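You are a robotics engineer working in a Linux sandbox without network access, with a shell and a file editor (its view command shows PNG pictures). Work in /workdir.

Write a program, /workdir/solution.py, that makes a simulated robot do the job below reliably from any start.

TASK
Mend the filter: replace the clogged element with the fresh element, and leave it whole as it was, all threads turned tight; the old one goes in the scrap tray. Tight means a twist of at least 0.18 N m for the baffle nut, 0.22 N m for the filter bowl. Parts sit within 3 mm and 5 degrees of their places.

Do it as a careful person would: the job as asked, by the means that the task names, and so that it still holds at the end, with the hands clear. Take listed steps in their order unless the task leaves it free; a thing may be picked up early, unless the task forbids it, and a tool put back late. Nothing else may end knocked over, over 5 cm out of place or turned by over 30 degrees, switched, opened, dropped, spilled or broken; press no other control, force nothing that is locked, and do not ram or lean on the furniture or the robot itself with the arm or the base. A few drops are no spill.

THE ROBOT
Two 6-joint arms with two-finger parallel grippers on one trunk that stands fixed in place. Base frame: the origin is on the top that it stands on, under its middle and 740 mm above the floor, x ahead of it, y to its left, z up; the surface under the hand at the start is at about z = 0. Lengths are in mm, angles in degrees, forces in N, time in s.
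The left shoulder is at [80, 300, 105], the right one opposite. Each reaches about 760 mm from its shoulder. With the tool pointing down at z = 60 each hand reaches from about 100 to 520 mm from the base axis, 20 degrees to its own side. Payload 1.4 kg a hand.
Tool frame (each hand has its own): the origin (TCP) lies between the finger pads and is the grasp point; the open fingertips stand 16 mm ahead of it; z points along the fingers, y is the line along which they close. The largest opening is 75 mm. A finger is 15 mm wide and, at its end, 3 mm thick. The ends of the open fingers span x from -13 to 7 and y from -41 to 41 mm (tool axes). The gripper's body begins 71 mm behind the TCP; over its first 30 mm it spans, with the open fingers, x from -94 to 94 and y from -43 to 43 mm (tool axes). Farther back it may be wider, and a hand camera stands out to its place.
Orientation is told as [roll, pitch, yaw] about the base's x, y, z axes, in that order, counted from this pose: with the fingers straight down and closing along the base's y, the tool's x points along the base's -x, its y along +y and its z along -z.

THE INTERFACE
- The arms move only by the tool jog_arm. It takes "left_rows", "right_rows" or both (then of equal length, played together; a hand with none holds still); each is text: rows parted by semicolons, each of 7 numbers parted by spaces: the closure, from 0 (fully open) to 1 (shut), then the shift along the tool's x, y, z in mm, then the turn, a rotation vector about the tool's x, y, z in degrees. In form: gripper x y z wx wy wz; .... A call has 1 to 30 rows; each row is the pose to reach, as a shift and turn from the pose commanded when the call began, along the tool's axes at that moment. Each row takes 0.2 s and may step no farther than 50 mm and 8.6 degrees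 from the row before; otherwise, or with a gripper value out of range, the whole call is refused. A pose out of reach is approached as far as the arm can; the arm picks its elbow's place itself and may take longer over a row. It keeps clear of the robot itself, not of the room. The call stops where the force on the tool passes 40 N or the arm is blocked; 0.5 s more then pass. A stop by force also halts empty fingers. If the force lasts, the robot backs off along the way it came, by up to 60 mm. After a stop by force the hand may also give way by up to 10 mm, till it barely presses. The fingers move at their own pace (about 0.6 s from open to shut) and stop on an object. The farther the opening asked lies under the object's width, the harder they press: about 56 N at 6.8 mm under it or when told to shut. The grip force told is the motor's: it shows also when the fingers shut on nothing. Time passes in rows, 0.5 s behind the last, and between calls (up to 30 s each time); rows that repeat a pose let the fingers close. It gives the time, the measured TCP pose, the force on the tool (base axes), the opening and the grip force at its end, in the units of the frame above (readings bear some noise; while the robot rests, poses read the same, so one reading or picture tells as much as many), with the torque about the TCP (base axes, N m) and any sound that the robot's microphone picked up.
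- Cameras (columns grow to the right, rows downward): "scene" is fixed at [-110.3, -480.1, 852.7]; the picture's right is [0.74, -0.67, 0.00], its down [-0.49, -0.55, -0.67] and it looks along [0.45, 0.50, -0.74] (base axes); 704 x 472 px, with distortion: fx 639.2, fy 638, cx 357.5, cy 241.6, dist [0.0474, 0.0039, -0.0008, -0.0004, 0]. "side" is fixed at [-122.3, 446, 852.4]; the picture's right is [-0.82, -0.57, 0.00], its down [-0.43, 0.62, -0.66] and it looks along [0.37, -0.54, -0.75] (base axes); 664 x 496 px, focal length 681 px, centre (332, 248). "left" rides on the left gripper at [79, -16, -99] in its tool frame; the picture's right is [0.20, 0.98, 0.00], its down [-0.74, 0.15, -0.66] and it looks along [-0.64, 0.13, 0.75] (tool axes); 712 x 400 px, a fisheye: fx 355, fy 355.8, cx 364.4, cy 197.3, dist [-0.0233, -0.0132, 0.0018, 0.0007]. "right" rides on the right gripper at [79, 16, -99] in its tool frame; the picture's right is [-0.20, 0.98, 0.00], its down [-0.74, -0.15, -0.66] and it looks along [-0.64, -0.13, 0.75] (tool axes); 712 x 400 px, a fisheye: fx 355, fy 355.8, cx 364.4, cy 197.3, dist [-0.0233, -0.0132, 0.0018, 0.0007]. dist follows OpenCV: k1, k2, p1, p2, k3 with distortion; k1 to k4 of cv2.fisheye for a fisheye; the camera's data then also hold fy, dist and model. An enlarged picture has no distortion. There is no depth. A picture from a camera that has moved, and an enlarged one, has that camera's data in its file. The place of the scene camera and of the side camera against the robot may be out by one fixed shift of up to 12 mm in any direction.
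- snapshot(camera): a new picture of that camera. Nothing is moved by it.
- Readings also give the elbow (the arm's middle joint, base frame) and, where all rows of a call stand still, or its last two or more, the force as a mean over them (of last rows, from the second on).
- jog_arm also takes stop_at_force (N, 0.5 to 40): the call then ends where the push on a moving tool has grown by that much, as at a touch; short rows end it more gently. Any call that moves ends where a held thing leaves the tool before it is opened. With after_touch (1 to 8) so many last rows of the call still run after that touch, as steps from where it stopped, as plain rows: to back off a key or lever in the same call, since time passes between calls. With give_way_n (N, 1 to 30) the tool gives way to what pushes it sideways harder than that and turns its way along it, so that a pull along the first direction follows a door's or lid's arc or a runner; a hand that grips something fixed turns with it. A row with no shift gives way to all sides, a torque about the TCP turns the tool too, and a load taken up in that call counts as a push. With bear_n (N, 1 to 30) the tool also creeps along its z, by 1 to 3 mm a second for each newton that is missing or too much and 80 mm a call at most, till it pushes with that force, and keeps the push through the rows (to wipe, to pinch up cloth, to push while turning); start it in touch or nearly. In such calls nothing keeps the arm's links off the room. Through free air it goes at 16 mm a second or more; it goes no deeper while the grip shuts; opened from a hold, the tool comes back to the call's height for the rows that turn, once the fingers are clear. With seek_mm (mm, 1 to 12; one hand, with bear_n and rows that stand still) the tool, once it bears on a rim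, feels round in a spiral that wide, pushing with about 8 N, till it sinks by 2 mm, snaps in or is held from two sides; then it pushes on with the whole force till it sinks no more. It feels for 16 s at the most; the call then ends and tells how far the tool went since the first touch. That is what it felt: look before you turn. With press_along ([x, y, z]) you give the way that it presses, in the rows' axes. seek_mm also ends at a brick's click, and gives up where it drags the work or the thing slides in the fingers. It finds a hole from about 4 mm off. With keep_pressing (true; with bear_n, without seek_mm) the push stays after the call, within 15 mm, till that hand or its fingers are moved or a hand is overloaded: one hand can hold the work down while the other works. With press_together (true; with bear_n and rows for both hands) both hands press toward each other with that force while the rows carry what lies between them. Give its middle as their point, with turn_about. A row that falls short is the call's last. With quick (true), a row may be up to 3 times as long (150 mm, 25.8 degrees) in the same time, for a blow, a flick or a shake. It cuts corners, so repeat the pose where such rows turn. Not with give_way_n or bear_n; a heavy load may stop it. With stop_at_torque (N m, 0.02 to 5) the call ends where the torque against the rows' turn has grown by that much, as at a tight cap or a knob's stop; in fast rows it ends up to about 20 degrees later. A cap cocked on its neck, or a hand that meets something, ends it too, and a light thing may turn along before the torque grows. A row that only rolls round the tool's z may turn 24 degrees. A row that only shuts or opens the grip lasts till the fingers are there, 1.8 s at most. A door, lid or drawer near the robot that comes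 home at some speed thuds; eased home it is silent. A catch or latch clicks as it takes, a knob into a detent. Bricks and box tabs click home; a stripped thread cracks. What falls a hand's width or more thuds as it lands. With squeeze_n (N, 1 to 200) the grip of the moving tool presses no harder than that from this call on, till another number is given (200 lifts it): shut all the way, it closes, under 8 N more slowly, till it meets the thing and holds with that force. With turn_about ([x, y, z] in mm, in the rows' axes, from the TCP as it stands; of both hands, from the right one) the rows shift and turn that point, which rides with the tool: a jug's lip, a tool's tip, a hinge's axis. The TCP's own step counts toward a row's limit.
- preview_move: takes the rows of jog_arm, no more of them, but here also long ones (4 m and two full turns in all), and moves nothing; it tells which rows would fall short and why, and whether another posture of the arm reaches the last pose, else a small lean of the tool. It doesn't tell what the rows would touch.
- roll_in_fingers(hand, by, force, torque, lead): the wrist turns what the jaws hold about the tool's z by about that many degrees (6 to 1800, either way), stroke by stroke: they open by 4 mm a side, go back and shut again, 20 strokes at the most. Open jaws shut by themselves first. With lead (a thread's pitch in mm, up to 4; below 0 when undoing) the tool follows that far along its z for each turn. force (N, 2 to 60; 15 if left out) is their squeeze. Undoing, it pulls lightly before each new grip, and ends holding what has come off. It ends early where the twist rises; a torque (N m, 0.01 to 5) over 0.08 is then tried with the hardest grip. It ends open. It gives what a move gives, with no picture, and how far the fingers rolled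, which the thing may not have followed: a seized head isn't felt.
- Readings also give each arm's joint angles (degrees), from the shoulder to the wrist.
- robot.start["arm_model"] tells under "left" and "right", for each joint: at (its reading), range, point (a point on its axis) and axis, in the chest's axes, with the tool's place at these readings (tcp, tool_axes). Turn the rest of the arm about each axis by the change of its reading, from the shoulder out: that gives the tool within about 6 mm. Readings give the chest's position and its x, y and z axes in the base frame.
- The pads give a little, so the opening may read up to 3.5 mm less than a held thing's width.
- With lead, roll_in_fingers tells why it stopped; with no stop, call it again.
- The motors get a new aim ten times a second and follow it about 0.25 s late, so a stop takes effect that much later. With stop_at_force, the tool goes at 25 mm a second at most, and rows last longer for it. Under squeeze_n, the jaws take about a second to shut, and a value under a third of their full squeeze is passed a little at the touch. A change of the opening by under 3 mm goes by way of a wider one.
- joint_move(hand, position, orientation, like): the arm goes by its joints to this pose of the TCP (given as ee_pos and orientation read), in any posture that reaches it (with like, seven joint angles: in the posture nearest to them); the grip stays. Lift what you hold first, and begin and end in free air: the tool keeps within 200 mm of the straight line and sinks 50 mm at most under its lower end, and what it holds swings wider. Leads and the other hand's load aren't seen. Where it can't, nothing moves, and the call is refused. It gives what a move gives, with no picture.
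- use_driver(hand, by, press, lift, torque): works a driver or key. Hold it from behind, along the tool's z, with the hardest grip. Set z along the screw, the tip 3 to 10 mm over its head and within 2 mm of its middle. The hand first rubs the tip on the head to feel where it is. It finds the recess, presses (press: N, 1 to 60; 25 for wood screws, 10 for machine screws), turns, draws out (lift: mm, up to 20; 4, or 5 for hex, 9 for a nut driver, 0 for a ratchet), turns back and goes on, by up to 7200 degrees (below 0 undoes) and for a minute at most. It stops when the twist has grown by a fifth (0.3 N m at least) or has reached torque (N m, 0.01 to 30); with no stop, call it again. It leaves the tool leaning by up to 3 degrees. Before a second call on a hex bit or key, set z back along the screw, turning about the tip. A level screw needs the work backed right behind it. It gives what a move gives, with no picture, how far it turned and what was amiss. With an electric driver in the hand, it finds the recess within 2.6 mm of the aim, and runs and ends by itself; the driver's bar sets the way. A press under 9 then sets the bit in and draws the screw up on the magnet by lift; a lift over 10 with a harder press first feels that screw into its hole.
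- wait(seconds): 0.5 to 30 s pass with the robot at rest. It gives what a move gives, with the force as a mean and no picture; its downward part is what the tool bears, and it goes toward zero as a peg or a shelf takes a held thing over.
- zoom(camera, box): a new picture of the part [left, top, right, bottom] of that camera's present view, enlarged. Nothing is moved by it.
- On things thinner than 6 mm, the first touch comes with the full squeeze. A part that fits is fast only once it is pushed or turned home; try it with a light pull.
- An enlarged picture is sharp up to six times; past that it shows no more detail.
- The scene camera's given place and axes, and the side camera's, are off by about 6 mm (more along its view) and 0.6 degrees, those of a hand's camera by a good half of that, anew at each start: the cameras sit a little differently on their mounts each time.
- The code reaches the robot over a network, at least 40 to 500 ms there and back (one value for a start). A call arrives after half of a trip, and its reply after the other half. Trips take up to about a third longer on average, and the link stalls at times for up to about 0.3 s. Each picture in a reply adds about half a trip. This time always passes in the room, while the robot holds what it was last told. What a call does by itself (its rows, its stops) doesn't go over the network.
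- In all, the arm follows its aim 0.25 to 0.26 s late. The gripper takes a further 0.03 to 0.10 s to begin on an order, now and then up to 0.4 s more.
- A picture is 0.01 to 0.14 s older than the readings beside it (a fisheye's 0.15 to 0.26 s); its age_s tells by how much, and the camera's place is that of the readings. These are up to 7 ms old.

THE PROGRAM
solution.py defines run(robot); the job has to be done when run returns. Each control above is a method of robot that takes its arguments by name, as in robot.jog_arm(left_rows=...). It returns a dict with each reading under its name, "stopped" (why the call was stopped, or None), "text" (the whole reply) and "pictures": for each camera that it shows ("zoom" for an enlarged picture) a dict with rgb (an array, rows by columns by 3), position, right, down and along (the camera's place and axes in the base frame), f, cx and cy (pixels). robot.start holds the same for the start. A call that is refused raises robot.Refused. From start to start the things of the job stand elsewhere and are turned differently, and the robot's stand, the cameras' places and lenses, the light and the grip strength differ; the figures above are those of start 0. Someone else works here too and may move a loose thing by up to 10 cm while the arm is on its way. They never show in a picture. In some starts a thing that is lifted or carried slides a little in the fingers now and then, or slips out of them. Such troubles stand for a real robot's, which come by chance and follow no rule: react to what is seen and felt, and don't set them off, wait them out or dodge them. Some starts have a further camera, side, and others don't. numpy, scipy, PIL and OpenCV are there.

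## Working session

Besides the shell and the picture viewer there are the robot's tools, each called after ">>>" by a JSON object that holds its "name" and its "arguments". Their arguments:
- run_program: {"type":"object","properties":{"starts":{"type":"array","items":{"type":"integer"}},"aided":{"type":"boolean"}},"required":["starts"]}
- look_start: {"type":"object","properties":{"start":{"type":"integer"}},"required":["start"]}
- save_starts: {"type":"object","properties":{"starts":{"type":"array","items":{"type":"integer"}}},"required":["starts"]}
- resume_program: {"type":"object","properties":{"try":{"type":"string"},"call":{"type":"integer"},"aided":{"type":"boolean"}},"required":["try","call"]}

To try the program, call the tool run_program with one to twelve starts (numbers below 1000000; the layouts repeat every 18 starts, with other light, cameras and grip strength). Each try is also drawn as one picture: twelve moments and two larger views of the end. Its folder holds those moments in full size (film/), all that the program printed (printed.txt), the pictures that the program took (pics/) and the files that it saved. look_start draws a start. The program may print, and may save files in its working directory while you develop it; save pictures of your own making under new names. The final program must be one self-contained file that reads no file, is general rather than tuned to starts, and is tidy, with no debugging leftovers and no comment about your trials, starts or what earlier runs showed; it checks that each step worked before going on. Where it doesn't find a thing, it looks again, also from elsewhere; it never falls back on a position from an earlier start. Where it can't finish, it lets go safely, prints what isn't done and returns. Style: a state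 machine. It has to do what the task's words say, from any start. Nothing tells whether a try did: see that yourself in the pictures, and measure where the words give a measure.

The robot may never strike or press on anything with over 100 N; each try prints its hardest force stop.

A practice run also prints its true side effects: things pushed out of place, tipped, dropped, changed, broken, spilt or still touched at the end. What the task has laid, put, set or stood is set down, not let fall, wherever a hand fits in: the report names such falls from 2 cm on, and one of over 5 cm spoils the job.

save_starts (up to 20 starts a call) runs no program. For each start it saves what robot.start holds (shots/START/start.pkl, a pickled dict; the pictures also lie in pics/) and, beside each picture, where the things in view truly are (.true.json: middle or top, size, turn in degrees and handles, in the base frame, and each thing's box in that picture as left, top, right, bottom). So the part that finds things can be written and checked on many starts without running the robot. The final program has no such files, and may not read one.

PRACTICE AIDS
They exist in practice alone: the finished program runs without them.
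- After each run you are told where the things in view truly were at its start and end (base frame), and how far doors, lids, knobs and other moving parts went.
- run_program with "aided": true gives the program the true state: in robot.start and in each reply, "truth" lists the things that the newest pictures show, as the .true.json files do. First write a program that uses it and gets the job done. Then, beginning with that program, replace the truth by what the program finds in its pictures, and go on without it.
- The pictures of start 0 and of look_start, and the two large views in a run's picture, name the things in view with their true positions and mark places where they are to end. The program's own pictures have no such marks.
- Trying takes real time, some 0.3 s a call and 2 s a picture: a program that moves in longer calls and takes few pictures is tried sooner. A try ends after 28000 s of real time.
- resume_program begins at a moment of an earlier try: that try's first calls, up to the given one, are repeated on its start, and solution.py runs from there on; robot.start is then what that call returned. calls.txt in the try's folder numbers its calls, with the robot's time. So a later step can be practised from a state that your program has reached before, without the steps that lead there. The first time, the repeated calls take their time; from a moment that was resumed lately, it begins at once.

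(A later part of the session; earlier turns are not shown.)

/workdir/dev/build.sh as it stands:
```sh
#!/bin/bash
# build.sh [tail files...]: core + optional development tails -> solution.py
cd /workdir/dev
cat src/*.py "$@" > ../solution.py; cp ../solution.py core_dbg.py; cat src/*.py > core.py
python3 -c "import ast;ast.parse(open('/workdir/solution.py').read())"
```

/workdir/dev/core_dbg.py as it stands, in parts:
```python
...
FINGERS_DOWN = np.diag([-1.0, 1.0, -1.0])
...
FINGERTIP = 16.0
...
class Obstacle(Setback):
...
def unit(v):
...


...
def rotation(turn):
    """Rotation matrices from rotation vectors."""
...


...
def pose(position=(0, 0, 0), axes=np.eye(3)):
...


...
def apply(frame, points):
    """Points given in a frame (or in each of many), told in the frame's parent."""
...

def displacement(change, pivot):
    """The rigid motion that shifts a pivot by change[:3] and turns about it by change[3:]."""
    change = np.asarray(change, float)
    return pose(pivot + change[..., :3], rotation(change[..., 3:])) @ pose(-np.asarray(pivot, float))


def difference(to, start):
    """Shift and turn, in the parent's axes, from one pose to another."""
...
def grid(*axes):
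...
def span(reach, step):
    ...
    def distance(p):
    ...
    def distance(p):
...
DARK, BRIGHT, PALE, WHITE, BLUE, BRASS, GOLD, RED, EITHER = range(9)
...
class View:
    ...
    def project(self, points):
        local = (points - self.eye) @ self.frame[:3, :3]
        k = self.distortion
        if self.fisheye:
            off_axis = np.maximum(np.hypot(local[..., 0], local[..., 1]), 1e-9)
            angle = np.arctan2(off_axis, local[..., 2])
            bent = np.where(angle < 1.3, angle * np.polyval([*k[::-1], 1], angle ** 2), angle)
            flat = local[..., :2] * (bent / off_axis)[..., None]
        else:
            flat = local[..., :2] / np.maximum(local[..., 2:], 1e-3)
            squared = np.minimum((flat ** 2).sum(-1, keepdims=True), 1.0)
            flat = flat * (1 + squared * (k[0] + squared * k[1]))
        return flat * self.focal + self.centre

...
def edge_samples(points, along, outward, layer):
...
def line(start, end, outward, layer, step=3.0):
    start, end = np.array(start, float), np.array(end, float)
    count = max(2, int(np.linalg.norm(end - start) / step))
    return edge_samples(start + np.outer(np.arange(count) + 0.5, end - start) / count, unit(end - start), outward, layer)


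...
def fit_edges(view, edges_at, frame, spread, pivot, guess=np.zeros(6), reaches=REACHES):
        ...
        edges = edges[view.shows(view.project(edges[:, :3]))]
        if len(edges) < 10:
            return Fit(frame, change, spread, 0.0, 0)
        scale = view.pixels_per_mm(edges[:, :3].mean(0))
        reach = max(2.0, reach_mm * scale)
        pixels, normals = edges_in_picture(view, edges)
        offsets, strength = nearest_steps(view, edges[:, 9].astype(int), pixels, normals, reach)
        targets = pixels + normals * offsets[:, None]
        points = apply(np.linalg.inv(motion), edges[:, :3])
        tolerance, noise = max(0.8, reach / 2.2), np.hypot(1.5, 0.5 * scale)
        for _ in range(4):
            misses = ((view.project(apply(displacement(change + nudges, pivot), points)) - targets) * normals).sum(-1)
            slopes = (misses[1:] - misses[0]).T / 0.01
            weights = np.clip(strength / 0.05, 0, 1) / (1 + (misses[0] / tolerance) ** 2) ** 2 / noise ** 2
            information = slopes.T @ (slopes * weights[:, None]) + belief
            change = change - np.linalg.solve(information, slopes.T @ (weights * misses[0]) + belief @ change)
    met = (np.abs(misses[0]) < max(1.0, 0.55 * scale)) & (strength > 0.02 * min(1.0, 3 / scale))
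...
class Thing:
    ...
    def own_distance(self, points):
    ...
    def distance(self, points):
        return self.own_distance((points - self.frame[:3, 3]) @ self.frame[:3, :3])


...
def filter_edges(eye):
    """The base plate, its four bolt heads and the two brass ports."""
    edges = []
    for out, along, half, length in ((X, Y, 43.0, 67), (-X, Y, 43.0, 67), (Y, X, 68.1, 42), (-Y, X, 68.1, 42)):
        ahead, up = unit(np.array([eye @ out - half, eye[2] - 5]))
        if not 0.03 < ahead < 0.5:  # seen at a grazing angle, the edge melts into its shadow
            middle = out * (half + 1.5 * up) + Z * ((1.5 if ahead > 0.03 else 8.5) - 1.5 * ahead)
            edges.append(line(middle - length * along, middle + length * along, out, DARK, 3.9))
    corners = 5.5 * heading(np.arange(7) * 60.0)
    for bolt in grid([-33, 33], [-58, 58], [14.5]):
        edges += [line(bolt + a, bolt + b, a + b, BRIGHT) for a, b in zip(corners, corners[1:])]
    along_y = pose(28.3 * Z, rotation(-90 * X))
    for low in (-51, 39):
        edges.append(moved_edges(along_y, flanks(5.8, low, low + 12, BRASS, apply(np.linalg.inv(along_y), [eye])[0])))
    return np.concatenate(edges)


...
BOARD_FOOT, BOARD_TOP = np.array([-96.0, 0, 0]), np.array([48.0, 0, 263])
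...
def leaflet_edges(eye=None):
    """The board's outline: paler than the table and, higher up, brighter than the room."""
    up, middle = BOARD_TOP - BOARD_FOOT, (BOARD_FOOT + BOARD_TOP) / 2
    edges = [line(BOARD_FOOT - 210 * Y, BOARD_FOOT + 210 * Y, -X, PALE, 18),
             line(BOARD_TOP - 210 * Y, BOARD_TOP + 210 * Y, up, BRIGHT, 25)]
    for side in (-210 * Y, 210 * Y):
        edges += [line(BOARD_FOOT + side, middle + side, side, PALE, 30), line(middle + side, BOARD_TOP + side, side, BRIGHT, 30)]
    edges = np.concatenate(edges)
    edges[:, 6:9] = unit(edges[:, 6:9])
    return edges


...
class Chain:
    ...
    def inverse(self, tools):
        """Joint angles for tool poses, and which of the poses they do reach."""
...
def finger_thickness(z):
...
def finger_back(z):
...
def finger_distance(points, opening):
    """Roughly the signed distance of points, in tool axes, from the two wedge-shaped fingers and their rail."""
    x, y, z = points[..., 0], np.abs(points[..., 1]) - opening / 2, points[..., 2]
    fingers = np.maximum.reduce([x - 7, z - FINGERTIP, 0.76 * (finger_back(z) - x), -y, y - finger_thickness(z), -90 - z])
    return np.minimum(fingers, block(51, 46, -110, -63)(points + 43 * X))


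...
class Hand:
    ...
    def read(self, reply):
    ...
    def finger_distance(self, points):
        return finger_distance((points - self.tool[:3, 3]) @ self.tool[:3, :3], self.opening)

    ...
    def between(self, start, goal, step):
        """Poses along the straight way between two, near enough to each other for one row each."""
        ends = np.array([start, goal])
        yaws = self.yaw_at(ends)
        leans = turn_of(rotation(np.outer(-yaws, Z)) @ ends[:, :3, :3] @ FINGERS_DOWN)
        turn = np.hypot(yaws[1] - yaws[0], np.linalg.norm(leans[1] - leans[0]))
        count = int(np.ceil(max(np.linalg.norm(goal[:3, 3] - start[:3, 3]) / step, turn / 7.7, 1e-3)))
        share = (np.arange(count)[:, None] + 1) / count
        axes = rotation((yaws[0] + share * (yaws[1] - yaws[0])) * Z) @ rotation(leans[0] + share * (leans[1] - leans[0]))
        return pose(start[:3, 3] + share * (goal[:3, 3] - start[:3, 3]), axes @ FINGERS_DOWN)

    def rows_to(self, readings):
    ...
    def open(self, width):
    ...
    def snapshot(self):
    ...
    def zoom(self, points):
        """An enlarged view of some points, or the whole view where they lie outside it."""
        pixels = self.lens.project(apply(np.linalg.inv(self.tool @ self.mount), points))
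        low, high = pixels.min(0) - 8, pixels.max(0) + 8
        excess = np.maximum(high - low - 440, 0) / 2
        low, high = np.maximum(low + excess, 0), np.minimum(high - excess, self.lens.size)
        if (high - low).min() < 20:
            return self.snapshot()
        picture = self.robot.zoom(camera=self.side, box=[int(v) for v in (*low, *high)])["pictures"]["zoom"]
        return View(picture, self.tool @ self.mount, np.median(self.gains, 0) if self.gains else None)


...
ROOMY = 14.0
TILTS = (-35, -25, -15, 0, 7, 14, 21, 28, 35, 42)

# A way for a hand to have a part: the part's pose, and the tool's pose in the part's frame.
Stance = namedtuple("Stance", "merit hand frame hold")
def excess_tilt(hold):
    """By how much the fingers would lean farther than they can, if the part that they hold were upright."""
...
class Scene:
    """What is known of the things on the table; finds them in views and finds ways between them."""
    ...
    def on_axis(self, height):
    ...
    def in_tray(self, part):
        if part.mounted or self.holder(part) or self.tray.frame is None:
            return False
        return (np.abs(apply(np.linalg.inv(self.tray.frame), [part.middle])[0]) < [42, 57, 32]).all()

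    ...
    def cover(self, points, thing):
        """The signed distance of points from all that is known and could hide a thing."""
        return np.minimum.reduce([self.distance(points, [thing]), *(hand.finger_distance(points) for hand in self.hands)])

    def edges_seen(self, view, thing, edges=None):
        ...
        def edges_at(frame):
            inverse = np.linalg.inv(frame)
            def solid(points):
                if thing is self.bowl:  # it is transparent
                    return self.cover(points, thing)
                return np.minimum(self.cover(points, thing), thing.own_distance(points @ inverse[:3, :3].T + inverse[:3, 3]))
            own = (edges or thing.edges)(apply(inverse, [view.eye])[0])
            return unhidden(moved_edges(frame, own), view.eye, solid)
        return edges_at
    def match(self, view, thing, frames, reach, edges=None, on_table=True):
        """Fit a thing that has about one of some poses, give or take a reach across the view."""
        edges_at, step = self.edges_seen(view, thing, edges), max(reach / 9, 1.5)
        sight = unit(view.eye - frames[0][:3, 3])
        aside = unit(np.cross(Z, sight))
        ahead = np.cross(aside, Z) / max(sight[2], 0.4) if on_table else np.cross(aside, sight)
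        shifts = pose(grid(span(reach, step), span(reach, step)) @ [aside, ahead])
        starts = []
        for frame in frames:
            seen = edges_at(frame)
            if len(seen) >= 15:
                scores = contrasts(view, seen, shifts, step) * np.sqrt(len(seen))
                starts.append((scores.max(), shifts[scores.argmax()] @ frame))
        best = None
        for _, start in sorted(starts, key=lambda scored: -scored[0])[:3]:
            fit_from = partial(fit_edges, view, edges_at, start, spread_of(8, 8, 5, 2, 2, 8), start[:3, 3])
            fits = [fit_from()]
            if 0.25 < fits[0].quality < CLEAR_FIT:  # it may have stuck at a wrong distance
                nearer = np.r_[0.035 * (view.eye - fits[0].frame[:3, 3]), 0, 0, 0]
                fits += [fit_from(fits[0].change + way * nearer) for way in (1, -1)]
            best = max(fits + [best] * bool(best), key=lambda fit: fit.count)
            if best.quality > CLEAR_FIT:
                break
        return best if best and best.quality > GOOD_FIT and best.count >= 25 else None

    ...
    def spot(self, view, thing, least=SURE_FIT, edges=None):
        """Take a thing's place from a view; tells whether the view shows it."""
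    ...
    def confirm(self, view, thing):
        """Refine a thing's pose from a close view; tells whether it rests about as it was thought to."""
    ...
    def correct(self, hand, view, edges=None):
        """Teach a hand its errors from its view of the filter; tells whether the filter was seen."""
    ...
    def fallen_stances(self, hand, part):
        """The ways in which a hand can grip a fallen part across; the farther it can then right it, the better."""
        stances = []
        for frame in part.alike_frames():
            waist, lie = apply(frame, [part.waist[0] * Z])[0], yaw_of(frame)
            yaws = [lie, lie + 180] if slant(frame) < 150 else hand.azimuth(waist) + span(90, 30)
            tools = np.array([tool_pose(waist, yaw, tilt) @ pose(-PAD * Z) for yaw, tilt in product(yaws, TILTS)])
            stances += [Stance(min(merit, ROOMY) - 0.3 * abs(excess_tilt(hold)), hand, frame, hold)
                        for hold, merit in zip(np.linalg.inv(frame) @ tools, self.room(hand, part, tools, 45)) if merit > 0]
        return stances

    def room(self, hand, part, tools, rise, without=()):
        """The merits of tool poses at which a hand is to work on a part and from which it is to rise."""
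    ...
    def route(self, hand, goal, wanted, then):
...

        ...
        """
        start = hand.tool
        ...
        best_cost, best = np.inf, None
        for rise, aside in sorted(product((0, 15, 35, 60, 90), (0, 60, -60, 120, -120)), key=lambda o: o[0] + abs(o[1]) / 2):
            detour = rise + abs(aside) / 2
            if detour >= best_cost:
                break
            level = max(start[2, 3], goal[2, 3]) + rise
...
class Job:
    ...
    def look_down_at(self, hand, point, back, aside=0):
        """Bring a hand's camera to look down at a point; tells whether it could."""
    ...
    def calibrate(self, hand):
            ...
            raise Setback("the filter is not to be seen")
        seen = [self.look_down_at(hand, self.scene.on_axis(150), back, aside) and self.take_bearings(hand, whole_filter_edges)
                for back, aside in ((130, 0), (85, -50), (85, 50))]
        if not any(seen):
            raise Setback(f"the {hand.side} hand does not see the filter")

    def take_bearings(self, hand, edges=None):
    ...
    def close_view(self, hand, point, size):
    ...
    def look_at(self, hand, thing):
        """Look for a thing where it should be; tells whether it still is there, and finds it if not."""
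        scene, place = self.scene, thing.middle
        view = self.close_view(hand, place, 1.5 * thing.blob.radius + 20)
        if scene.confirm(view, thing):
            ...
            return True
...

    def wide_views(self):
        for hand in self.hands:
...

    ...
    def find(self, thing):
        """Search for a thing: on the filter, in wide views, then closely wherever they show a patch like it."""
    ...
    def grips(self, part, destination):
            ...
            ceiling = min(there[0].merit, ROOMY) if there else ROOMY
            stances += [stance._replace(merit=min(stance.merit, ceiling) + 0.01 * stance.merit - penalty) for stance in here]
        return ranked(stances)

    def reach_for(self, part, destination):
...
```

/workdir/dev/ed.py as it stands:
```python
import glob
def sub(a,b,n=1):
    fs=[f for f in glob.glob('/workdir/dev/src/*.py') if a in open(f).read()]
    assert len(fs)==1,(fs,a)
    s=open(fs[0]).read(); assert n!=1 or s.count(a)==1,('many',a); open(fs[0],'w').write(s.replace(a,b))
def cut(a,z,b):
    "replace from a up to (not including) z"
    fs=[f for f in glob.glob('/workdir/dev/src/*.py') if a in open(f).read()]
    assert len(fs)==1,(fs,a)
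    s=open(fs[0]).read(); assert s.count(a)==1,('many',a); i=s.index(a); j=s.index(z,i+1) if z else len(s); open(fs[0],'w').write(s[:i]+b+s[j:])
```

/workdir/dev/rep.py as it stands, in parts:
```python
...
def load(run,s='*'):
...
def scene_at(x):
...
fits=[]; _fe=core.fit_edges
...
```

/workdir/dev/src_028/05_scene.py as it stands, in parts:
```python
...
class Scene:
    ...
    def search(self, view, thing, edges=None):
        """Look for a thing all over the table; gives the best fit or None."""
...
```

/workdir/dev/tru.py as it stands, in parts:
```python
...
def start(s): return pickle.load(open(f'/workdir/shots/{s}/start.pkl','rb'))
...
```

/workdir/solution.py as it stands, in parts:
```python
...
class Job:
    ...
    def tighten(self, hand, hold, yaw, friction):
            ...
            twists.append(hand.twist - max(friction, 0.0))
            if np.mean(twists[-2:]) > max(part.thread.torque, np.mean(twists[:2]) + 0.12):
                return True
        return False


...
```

```bash
cd /workdir/dev; python3 - <<'E'
from ed import *
sub('''                nearer = np.r_[0.035 * (view.eye - fits[0].frame[:3, 3]), 0, 0, 0]
                fits += [fit_from(fits[0].change + way * nearer) for way in (1, -1)]
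            best = max(fits + [best] * bool(best), key=lambda fit: fit.count)
''','''                nearer = np.r_[view.eye - fits[0].frame[:3, 3], 0, 0, 0]
                fits += [fit_from(fits[0].change + share * nearer) for share in (0.025, -0.025, 0.05, -0.05)]
            best = max([best, *fits], key=lambda fit: fit.count if fit else -1)
''')
E
./build.sh; export OMP_NUM_THREADS=1; python3 t42.py f 0 & python3 t42.py f 1; wait; python3 t43.py e f | grep -v "q0.00 eNone tFalse | -   q0.00"
```

```text
4 033 60 369 clogged element False 346 33 | -   q0.57 e2 t90 | -   q0.59 e2 t90
7 033 66 268 fresh element False 176 6 | BAD q0.92 e5 t0 | BAD q0.92 e5 t0
8 033 66 272 fresh element False 177 4 | BAD q0.94 e5 t0 | BAD q0.94 e5 t0
28 034 54 276 baffle nut True 377 127 | -   q0.60 e197 t180 | -   q0.60 e197 t180
57 036 36 425 filter bowl False 154 120 | -   q0.56 e80 t91 | ok  q0.77 e2 t91
59 036 36 624 filter bowl False 151 126 | -   q0.57 e80 t91 | ok  q0.79 e2 t91
65 036 50 290 fresh element False 169 6 | BAD q0.91 e3 t0 | BAD q0.91 e3 t0
66 036 50 294 fresh element False 173 6 | BAD q0.92 e3 t0 | BAD q0.92 e3 t0
74 036 53 196 baffle nut True 376 12 | -   q0.61 e14 t108 | -   q0.62 e14 t108
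75 036 53 204 baffle nut True 505 9 | -   q0.67 e2 t108 | -   q0.67 e2 t108
80 036 69 241 fresh element True 302 20 | -   q0.70 e4 t90 | -   q0.70 e4 t90
e 63 of 88 wrong 4 close ok 27 of 36 time 466 max 10
f 65 of 88 wrong 4 close ok 29 of 36 time 669 max 17
```

```bash
cd /workdir/dev; cat t32.py; cat src_035/0*.py > core_old.py; cat > t49.py <<'E'
"""old against new on the close looks and filter views of some runs"""
import sys,importlib,re,glob,os
from rep import *
import core_old,rep
core.fit_edges=rep._fe
old_match=core_old.Scene.match; new_match=Scene.match
def om(self,view,thing,frames,reach,edges=None,on_table=True): return old_match(self,view,thing,frames,reach,edges,not on_table)
n=0; T=[0,0]
for d_ in sorted(glob.glob('/workdir/runs/%s_start*'%sys.argv[1]))[int(sys.argv[2])::2]:
    run,s=os.path.basename(d_).split('_start'); d=load(int(run),s); L=open(d_+'/log.txt').read()
    for m,k in re.findall(r'^(\d+) \d+s look_at (\w+) True',L,re.M)+[(m,'F') for m in re.findall(r'^(\d+) \d+s correct',L,re.M)[::3]]:
        x=next((x for x in d['shots'] if x['n']==int(m)),None)
        if x is None or x['frames']['filter'] is None: continue
        out=[]
        for i,f in enumerate((om,new_match)):
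            Scene.match=f; S,h,v=scene_at(x); t=time.time()
            if k=='F': r=S.correct(h,v,whole_filter_edges if x['stack'][0]=='SURVEY' else None); out.append((r,h.tool[:3,3].copy()))
            else: th=getattr(S,k); r=S.confirm(v,th); out.append((r,th.middle))
            T[i]+=time.time()-t
        n+=1; e=out[1][1]-out[0][1]
        if out[0][0]!=out[1][0] or np.abs(e).max()>1.5: print(run,s,m,k,out[0][0],out[1][0],e)
print(n,T)
E
export OMP_NUM_THREADS=1; (python3 t49.py 036 0 > m0.txt 2>&1 &); python3 t49.py 036 1 > m1.txt 2>&1; sleep 30; cat m0.txt m1.txt
```

```text
"replay the survey of logged runs with the present code"
from rep import *
import sys,glob
def replay(dn):
    run,s=dn.split('/')[-1].split('_start'); d=load(run,s); sh=[x for x in d['shots'] if x['stack'][0]=='SURVEY']
    last=sh[-1]; r=R(); r.start=start(0); S=Scene([Hand(r,k) for k in('right','left')]); S.leaflet.frame=sh[0]['frames']['leaflet']
    for h in S.hands: h.mount=last['hands'][h.side]['mount']
    out=[]; T=last['truth']; F=np.array([*T['filter bowl']['centre'][:2],0.]); G={}
    for i,x in enumerate(sh):
        for h in S.hands:
            e=x['hands'][h.side]; R_=Rotation.from_matrix(e['reading'][:3,:3]@FINGERS_DOWN).as_euler('xyz',degrees=True)
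            h.read({h.side+'_orientation':R_,h.side+'_ee_pos':e['reading'][:3,3],h.side+'_gripper_width':e['opening'],h.side+'_moment':[0,0,0]})
        h=next((h for h in S.hands if h.side==x['cam']),None)
        if h is None or 'find_fingers' in x['stack']: continue
        p=x['pic']
        if p.get('model')=='fisheye':
            v=View(p,h.tool@h.mount); h.gains.append(v.gain)
            if S.filter.frame is None:
                if not S.spot(v,S.filter,GOOD_FIT,whole_filter_edges): out.append('nofilter'); continue
                for q in S.assembly()[1:]: S.mount(q)
            ok=S.correct(h,v,whole_filter_edges); t='%s%d%s'%(h.side[0],x['n'],'+' if ok else '-')
            for th in (S.tray,S.fresh):
                keep=th.frame; th.frame=None
                if S.spot(v,th):
                    e=np.linalg.norm((th.middle-S.on_axis(0)-(np.array(T[th.name]['centre'])-F))[:2]); t+=' %s%.0f%s%s'%(th.name[0],e,'L' if slant(th.frame)>45 else '','!!' if e>22 else '')
                if keep is not None: th.frame=keep
            out.append(t)
        elif h.gains and 'find' not in x['stack']:
            v=View(p,h.tool@h.mount,np.median(h.gains,0)); b=h.tool; ok=S.correct(h,v,whole_filter_edges); out.append('z%s'%('%.0f'%np.linalg.norm(difference(h.tool,b)[:3]) if ok else '--'))
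    print(run,s,' | '.join(out),'|| gainspread',[(np.ptp(np.log(np.array(h.gains)[:,0]/np.array(h.gains)[:,2]))*100).round() for h in S.hands if h.gains],flush=True)
from multiprocessing import Pool
if __name__=='__main__':
    Pool(2).map(replay,[dn for f in sys.argv[1:] for dn in sorted(glob.glob('/workdir/runs/%s*'%f))],1)
036 37 416 clogged True True [ 1.7 -1.4 -2.1]
036 50 208 tray True True [-4.4  0.  -0.7]
036 50 216 clogged True True [-2.5  0.9  2.1]
036 56 226 clogged True True [ 0.9  2.  -2.1]
036 89 215 tray True True [ 0.9 -2.1 -2.3]
036 89 456 tray True True [-1.4 -0.2  2.6]
131 [62.78966426849365, 63.132065296173096]
```

```bash
cd /workdir/dev; cat m0.txt; python3 - <<'E'
from ed import *
cut('''        scene, place = self.scene, thing.middle
''','''    def wide_views(''','''        scene, before, place = self.scene, thing.frame, thing.middle
        view = self.close_view(hand, place, 1.5 * thing.blob.radius + 20)
        if scene.confirm(view, thing):
            scene.ruled_out[thing].clear()
            return True
        thing.frame = None
        if scene.spot(view, thing) or scene.spot(hand.snapshot(), thing):
            return np.abs(difference(thing.frame, before)).max() < 10
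        scene.ruled_out[thing].append(place * [1, 1, 0])
        self.find(thing)
        return False

''')
E
cat > t50.py <<'E'
import sys,re,glob
for f in sorted(glob.glob('/workdir/runs/%s_start*/log.txt'%sys.argv[1])):
    L=open(f).read().split('\n'); out=[]
    for i,l in enumerate(L):
        if ' tighten ' in l:
            j=i-1; tw=[]
            while ' turn ' in L[j]: tw.append(re.search(r'Mz(\S+) b(\S+)',L[j]).groups()); j-=1
            fr=[re.search(r'Mz(\S+)',x)[1] for x in L[j-12:j] if ' turn ' in x]
            out.append('%s %s fr %s: %s b%s'%(l.split()[3],l.split()[4],' '.join(fr[-3:]),' '.join(a for a,b in tw[::-1]).replace('0.','.'),tw[0][1]))
    print(f.split('/')[3][4:],' || '.join(out), '| stops in undo:',sum('!' in l and 'torque' in l for l in L[:next(i for i,l in enumerate(L) if 'SCRAP' in l)]))
E
python3 t50.py 036
```

```text
036 36 1056 bowl False True [ 0.9  1.2 -0.3]
036 36 1175 tray True True [ 7.4  0.5 -8.6]
036 51 217 clogged True True [ 0.9 -0.5 -1.5]
036 53 222 tray True True [4.4 0.2 0.9]
142 [64.61266160011292, 94.50925326347351]
start36 nut True fr 0.07 0.10 0.03: .12 .14 .30 .20 .25 .26 .41 .40 b-19 || bowl True fr 0.02 0.08 -0.09: .21 .23 .28 .32 .37 .41 .39 .81 b-2 | stops in undo: 0
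start37 nut True fr 0.00 0.07 -0.01: .10 .16 .17 .21 .25 .31 .41 .45 b-18 || bowl True fr 0.06 0.06 -0.16: .27 .30 .35 .32 .42 .43 .74 b-3 | stops in undo: 0
start43 nut True fr 0.01 -0.01 -0.01: .11 .19 .22 .14 .29 .31 .41 b-13 || bowl True fr 0.11 0.06 -0.13: .15 .29 .23 .33 .41 .39 .65 b-3 | stops in undo: 0
start50 nut True fr 0.02 0.01 -0.08: .13 .11 .18 .18 .30 .37 .34 .42 b2 || bowl True fr 0.06 0.09 -0.15: .25 .30 .33 .36 .43 .66 b1 | stops in undo: 0
start51 nut True fr 0.01 0.00 -0.02: .14 .16 .22 .23 .24 .37 .32 .46 b-15 || bowl True fr 0.08 0.09 -0.11: .19 .27 .30 .39 .36 .38 .59 b-4 | stops in undo: 0
start52 nut True fr 0.07 0.09 -0.06: .16 .17 .19 .24 .30 .34 .38 .49 b-17 || bowl True fr 0.07 0.02 -0.10: .25 .32 .33 .35 .37 .44 .66 b-4 | stops in undo: 0
start53 nut True fr 0.01 -0.04 0.01: .05 .10 .10 .13 .04 .05 .14 .22 .21 .26 .36 .39 b-42 || bowl True fr 0.08 0.03 -0.04: .17 .26 .28 .30 .40 .41 .46 .71 b-7 | stops in undo: 0
start56 nut True fr 0.04 0.03 0.01: .15 .21 .18 .27 .31 .28 .39 .46 b-18 || bowl True fr 0.07 0.05 -0.05: .15 .22 .28 .22 .31 .38 .39 .68 b-52 | stops in undo: 0
start57 nut True fr -0.03 0.06 0.03: .11 .11 .17 .18 .23 .28 .30 .29 .17 .13 .34 .36 .41 b-50 || bowl True fr 0.03 0.08 -0.10: .07 .20 .24 .26 .31 .31 .34 .59 b-17 | stops in undo: 0
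start58 nut True fr 0.06 0.03 0.04: .14 .13 .16 .25 .32 .32 .40 .44 b-19 || bowl True fr 0.06 0.07 -0.13: .13 .26 .30 .34 .34 .33 .63 b-4 | stops in undo: 0
start69 nut True fr 0.01 0.03 -0.08: .04 .15 .16 .17 .19 .15 .16 .27 .31 .36 .38 .48 b-41 || bowl True fr 0.06 0.02 -0.06: .22 .31 .32 .42 .45 b-25 | stops in undo: 0
start89 nut True fr 0.06 0.02 -0.05: .10 .13 .14 .23 .28 .30 .37 .41 b-11 || bowl True fr 0.06 0.05 -0.13: .20 .25 .32 .35 .35 .43 .62 b-26 | stops in undo: 0
```

```bash
cd /workdir/dev; python3 - <<'E'
from ed import *
sub('''            if np.mean(twists[-2:]) > max(part.thread.torque, np.mean(twists[:2]) + 0.12):
                return True
''','''            wanted = max(part.thread.torque, np.mean(twists[:2]) + 0.12)
            if np.mean(twists[-2:]) > wanted or twists[-1] > wanted + 0.08:
                return True
''')
E
./build.sh; grep -h "sound" ../runs/036_*/log.txt | cut -c1-200 | sort | uniq -c | head; awk 'length>120{print FILENAME":"FNR": "length}' src/*.py; python3 -m pyflakes ../solution.py 2>&1 | head -3; python3 - <<'E'
import ast,re,collections
s=open('/workdir/solution.py').read(); t=ast.parse(s)
names=[n.name for n in ast.walk(t) if isinstance(n,(ast.FunctionDef,ast.ClassDef))]+[x.id for n in t.body if isinstance(n,ast.Assign) for tg in n.targets for x in ast.walk(tg) if isinstance(x,ast.Name)]+[a.asname or a.name for n in t.body if isinstance(n,(ast.Import,ast.ImportFrom)) for a in n.names]
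print('used once:',[n for n in set(names) if len(re.findall(r'\b%s\b'%re.escape(n),s))<2])
attrs=collections.Counter(n.attr for n in ast.walk(t) if isinstance(n,ast.Attribute)); print([a for a in re.findall(r'self\.(\w+) =',s) if attrs[a]<2])
E
```

```text
src/02_vision.py:119: 121
src/03_things.py:173: 130
src/04_arm.py:61: 122
src/04_arm.py:218: 121
src/05_scene.py:88: 122
src/05_scene.py:97: 125
src/05_scene.py:277: 124
src/05_scene.py:306: 125
src/06_job.py:244: 126
src/06_job.py:329: 125
python3.13: No module named pyflakes
used once: []
[]
```

```bash
cd /workdir/dev; python3 - <<'E'
from ed import *
sub('''    return edge_samples(start + np.outer(np.arange(count) + 0.5, end - start) / count, unit(end - start), outward, layer)
''','''    points = start + np.outer(np.arange(count) + 0.5, end - start) / count
    return edge_samples(points, unit(end - start), outward, layer)
''')
sub('''        edges += [line(BOARD_FOOT + side, middle + side, side, PALE, 30), line(middle + side, BOARD_TOP + side, side, BRIGHT, 30)]
''','''        edges += [line(BOARD_FOOT + side, middle + side, side, PALE, 30),
                  line(middle + side, BOARD_TOP + side, side, BRIGHT, 30)]
''')
sub('''    fingers = np.maximum.reduce([x - 7, z - FINGERTIP, 0.76 * (finger_back(z) - x), -y, y - finger_thickness(z), -90 - z])
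    return np.minimum(fingers, block''','''    faces = [x - 7, 0.76 * (finger_back(z) - x), -y, y - finger_thickness(z), z - FINGERTIP, -90 - z]
    return np.minimum(np.maximum.reduce(faces), block''')
sub('''        axes = rotation((yaws[0] + share * (yaws[1] - yaws[0])) * Z) @ rotation(leans[0] + share * (leans[1] - leans[0]))
        return pose(start[:3, 3] + share * (goal[:3, 3] - start[:3, 3]), axes @ FINGERS_DOWN)
''','''        position, yaw, lean = (a + share * (b - a) for a, b in (ends[:, :3, 3], yaws, leans))
        return pose(position, rotation(yaw * Z) @ rotation(lean) @ FINGERS_DOWN)
''')
sub('''        return np.minimum.reduce([self.distance(points, [thing]), *(hand.finger_distance(points) for hand in self.hands)])
''','''        fingers = [hand.finger_distance(points) for hand in self.hands]
        return np.minimum.reduce([self.distance(points, [thing]), *fingers])
''')
sub('''            inverse = np.linalg.inv(frame)
            def solid(points):
                if thing is self.bowl:  # it is transparent
                    return self.cover(points, thing)
                return np.minimum(self.cover(points, thing), thing.own_distance(points @ inverse[:3, :3].T + inverse[:3, 3]))
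            own = (edges or thing.edges)(apply(inverse, [view.eye])[0])
''','''            def solid(points):
                if thing is self.bowl:  # it is transparent
                    return self.cover(points, thing)
                return np.minimum(self.cover(points, thing), thing.own_distance(local(frame, points)))
            own = (edges or thing.edges)(local(frame, view.eye))
''')
sub('''def displacement(change, pivot):''','''def local(frame, points):
    """Points told in a frame's own axes."""
    return (points - frame[:3, 3]) @ frame[:3, :3]


def displacement(change, pivot):''')
sub("self.own_distance((points - self.frame[:3, 3]) @ self.frame[:3, :3])","self.own_distance(local(self.frame, points))")
sub("finger_distance((points - self.tool[:3, 3]) @ self.tool[:3, :3], self.opening)","finger_distance(local(self.tool, points), self.opening)")
sub("BRASS, apply(np.linalg.inv(along_y), [eye])[0])))","BRASS, local(along_y, eye))))")
sub("np.abs(apply(np.linalg.inv(self.tray.frame), [part.middle])[0])","np.abs(local(self.tray.frame, part.middle))")
sub("self.lens.project(apply(np.linalg.inv(self.tool @ self.mount), points))","self.lens.project(local(self.tool @ self.mount, points))")
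sub("points = apply(np.linalg.inv(motion), edges[:, :3])","points = local(motion, edges[:, :3])")
sub('''        local = (points - self.eye) @ self.frame[:3, :3]
        k = self.distortion
        if self.fisheye:
            off_axis = np.maximum(np.hypot(local[..., 0], local[..., 1]), 1e-9)
            angle = np.arctan2(off_axis, local[..., 2])
''','''        rays, k = local(self.frame, points), self.distortion
        if self.fisheye:
            off_axis = np.maximum(np.hypot(rays[..., 0], rays[..., 1]), 1e-9)
            angle = np.arctan2(off_axis, rays[..., 2])
''')
sub("flat = local[..., :2] * (bent","flat = rays[..., :2] * (bent")
sub("flat = local[..., :2] / np.maximum(local[..., 2:], 1e-3)","flat = rays[..., :2] / np.maximum(rays[..., 2:], 1e-3)")
sub('''            stances += [Stance(min(merit, ROOMY) - 0.3 * abs(excess_tilt(hold)), hand, frame, hold)
                        for hold, merit in zip(np.linalg.inv(frame) @ tools, self.room(hand, part, tools, 45)) if merit > 0]
''','''            holds, merits = np.linalg.inv(frame) @ tools, self.room(hand, part, tools, 45)
            stances += [Stance(min(merit, ROOMY) - 0.3 * abs(excess_tilt(hold)), hand, frame, hold)
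                        for hold, merit in zip(holds, merits) if merit > 0]
''')
sub('''        for rise, aside in sorted(product((0, 15, 35, 60, 90), (0, 60, -60, 120, -120)), key=lambda o: o[0] + abs(o[1]) / 2):
            detour = rise + abs(aside) / 2
            if detour >= best_cost:
''','''        for detour, rise, aside in DETOURS:
            if detour >= best_cost:
''')
sub('''TILTS = (-35, -25, -15, 0, 7, 14, 21, 28, 35, 42)
''','''TILTS = (-35, -25, -15, 0, 7, 14, 21, 28, 35, 42)
DETOURS = sorted((rise + abs(aside) / 2, rise, aside) for rise, aside in grid((0, 15, 35, 60, 90), span(120, 60)))
''')
sub('''        seen = [self.look_down_at(hand, self.scene.on_axis(150), back, aside) and self.take_bearings(hand, whole_filter_edges)
                for back, aside in ((130, 0), (85, -50), (85, 50))]
''','''        seen = [self.take_bearings(hand, whole_filter_edges) for back, aside in ((130, 0), (85, -50), (85, 50))
                if self.look_down_at(hand, self.scene.on_axis(150), back, aside)]
''')
sub('''            stances += [stance._replace(merit=min(stance.merit, ceiling) + 0.01 * stance.merit - penalty) for stance in here]
''','''            stances += [stance._replace(merit=min(stance.merit, ceiling) + 0.01 * stance.merit - penalty)
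                        for stance in here]
''')
E
./build.sh; awk 'length>120{print FILENAME":"FNR": "length}' src/*.py; export OMP_NUM_THREADS=1; (python3 mock.py 'list(range(0,9))' 3 > m0.txt 2>&1 &) ; python3 mock.py 'list(range(9,18))' 3 > m1.txt 2>&1; sleep 25; cat m0.txt m1.txt | grep -v "is mended" | sed 's/ | @[-0-9,]*//g' | cut -c1-230; cat m0.txt m1.txt | grep -c "is mended"
```

```text
0 bow:r14/-88 m10 | nut:r0/-88 m11 | clo:l14/0 m9 | fre:r7/40 m10 | nut:r0/0 m11 | bow:r14/0 m11 calls 260 pv 57 t 638 cpu 27 [(14, 'FIT_BOWL', 'r'), (14, 'FIT_FRESH', 'r'), (14, 'FIT_NUT', 'r')] park []
1 bow:r0/-88 m12 | nut:r0/-88 m12 | clo:r14/0 m8 | fre:r7/0 m11 | nut:r0/0 m12 | bow:r0/0 m12 calls 258 pv 57 t 644 cpu 28 [(14, 'FIT_BOWL', 'r'), (14, 'FIT_FRESH', 'r'), (14, 'FIT_NUT', 'r')] park []
2 bow:r0/-88 m11 | nut:r0/-88 m12 | clo:l7/0 m10 | fre:r35/30 m9 | nut:r0/0 m11 | bow:r0/0 m11 calls 266 pv 66 t 668 cpu 36 [(-24, 'SURVEY', 'l'), (14, 'FIT_BOWL', 'r'), (14, 'FIT_FRESH', 'r')] park []
3 bow:r14/-88 m9 | nut:r7/-88 m11 | clo:l7/0 m10 | fre:r7/0 m11 | nut:r7/0 m10 | bow:r14/-20 m9 calls 265 pv 58 t 649 cpu 31 [(14, 'FIT_BOWL', 'r'), (14, 'FIT_FRESH', 'r'), (14, 'FIT_NUT', 'r')] park []
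4 bow:r0/-88 m12 | nut:r0/-88 m12 | clo:r7/0 m9 | fre:r0/-80 m11 | nut:r0/0 m12 | bow:r0/-30 m12 calls 259 pv 59 t 647 cpu 32 [(14, 'FIT_BOWL', 'r'), (14, 'FIT_FRESH', 'r'), (14, 'FIT_NUT', 'r')] park []
5 bow:r14/-88 m8 | nut:r7/-88 m11 | clo:l7/0 m10 | fre:r7/0 m11 | nut:r7/0 m10 | bow:r14/0 m9 calls 264 pv 57 t 646 cpu 27 [(14, 'FIT_BOWL', 'r'), (14, 'FIT_FRESH', 'r'), (14, 'FIT_NUT', 'r')] park []
6 bow:r14/-88 m8 | nut:r7/-88 m11 | clo:l7/0 m10 | fre:r7/-10 m10 | nut:r7/0 m10 | bow:r14/0 m9 calls 265 pv 57 t 644 cpu 28 [(14, 'FIT_BOWL', 'r'), (14, 'FIT_FRESH', 'r'), (14, 'FIT_NUT', 'r')] park []
7 bow:r0/-88 m12 | nut:r0/-88 m12 | clo:r14/0 m8 | fre:r7/10 m11 | nut:r0/0 m12 | bow:r0/0 m12 calls 259 pv 57 t 645 cpu 28 [(14, 'FIT_BOWL', 'r'), (14, 'FIT_FRESH', 'r'), (14, 'FIT_NUT', 'r')] park []
8 bow:r14/-88 m8 | nut:r7/-88 m11 | clo:l7/0 m10 | fre:r14/0 m10 | nut:r7/0 m10 | bow:r14/0 m9 calls 264 pv 57 t 646 cpu 26 [(14, 'FIT_BOWL', 'r'), (14, 'FIT_FRESH', 'r'), (14, 'FIT_NUT', 'r')] park []
9 bow:r14/-88 m8 | nut:r7/-88 m11 | clo:l7/0 m10 | fre:r14/0 m10 | nut:r7/0 m10 | bow:r14/10 m9 calls 264 pv 58 t 646 cpu 27 [(14, 'FIT_BOWL', 'r'), (14, 'FIT_FRESH', 'r'), (14, 'FIT_NUT', 'r')] park []
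10 bow:l14/-88 m10 | nut:r7/-88 m11 | clo:l7/0 m10 | fre:r7/0 m11 | nut:r0/0 m11 | bow:l14/-50 m10 calls 264 pv 61 t 648 cpu 36 [(14, 'FIT_BOWL', 'l'), (14, 'FIT_FRESH', 'r'), (14, 'FIT_NUT', 'r')] park []
11 bow:r0/-88 m12 | nut:r0/-88 m12 | clo:l7/0 m10 | fre:r0/-40 m12 | nut:r0/0 m12 | bow:r0/-10 m12 calls 266 pv 60 t 665 cpu 29 [(13, 'FIT_FRESH', 'r'), (14, 'FIT_BOWL', 'r'), (14, 'FIT_FRESH', 'r')] park []
12 bow:l0/-88 m12 | nut:l0/-88 m12 | clo:l0/0 m10 | fre:l7/0 m11 | nut:l0/0 m11 | bow:l0/60 m12 calls 262 pv 63 t 657 cpu 37 [(13, 'FIT_NUT', 'l'), (14, 'FIT_BOWL', 'l'), (14, 'FIT_FRESH', 'l')] park []
13 bow:r0/-88 m12 | nut:r0/-88 m12 | clo:r14/0 m8 | fre:r7/0 m11 | nut:r0/0 m11 | bow:r0/0 m12 calls 260 pv 57 t 646 cpu 27 [(14, 'FIT_BOWL', 'r'), (14, 'FIT_FRESH', 'r'), (14, 'FIT_NUT', 'r')] park []
14 bow:r14/-88 m10 | nut:r0/-88 m11 | clo:l14/0 m9 | fre:r7/-20 m10 | nut:r0/0 m11 | bow:r14/0 m11 calls 259 pv 57 t 636 cpu 27 [(14, 'FIT_BOWL', 'r'), (14, 'FIT_FRESH', 'r'), (14, 'FIT_NUT', 'r')] park []
15 bow:r0/-88 m12 | nut:r0/-88 m12 | clo:l14/0 m9 | fre:r7/0 m12 | nut:r0/0 m11 | bow:r0/-30 m11 calls 261 pv 59 t 644 cpu 31 [(11, 'REMOVE_BOWL', 'r'), (14, 'FIT_BOWL', 'r'), (14, 'FIT_FRESH', 'r')] park []
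16 bow:r0/-88 m12 | nut:r0/-88 m12 | clo:r14/0 m8 | fre:r7/10 m11 | nut:r0/0 m12 | bow:r0/0 m12 calls 259 pv 57 t 646 cpu 28 [(14, 'FIT_BOWL', 'r'), (14, 'FIT_FRESH', 'r'), (14, 'FIT_NUT', 'r')] park []
17 bow:r14/-88 m10 | nut:r0/-88 m11 | clo:l14/0 m9 | fre:r-15/-40 m7 | nut:r0/0 m11 | bow:r14/0 m10 calls 260 pv 60 t 640 cpu 27 [(14, 'FIT_BOWL', 'r'), (14, 'FIT_FRESH', 'r'), (14, 'FIT_NUT', 'r')] park []
18
```

```bash
cd /workdir/dev; ./build.sh; rm -rf src_037; cp -r src src_037; md5sum ../solution.py; grep -n "open(\|pickle\|truth" ../solution.py | grep -v "hand.open\|def open"
```

```text
d4ef7b5fdef00512fcd71bdbec047d44  ../solution.py
730:        """Take in a fit in which a fixed thing seemed displaced about the TCP: in truth the tool is."""
```

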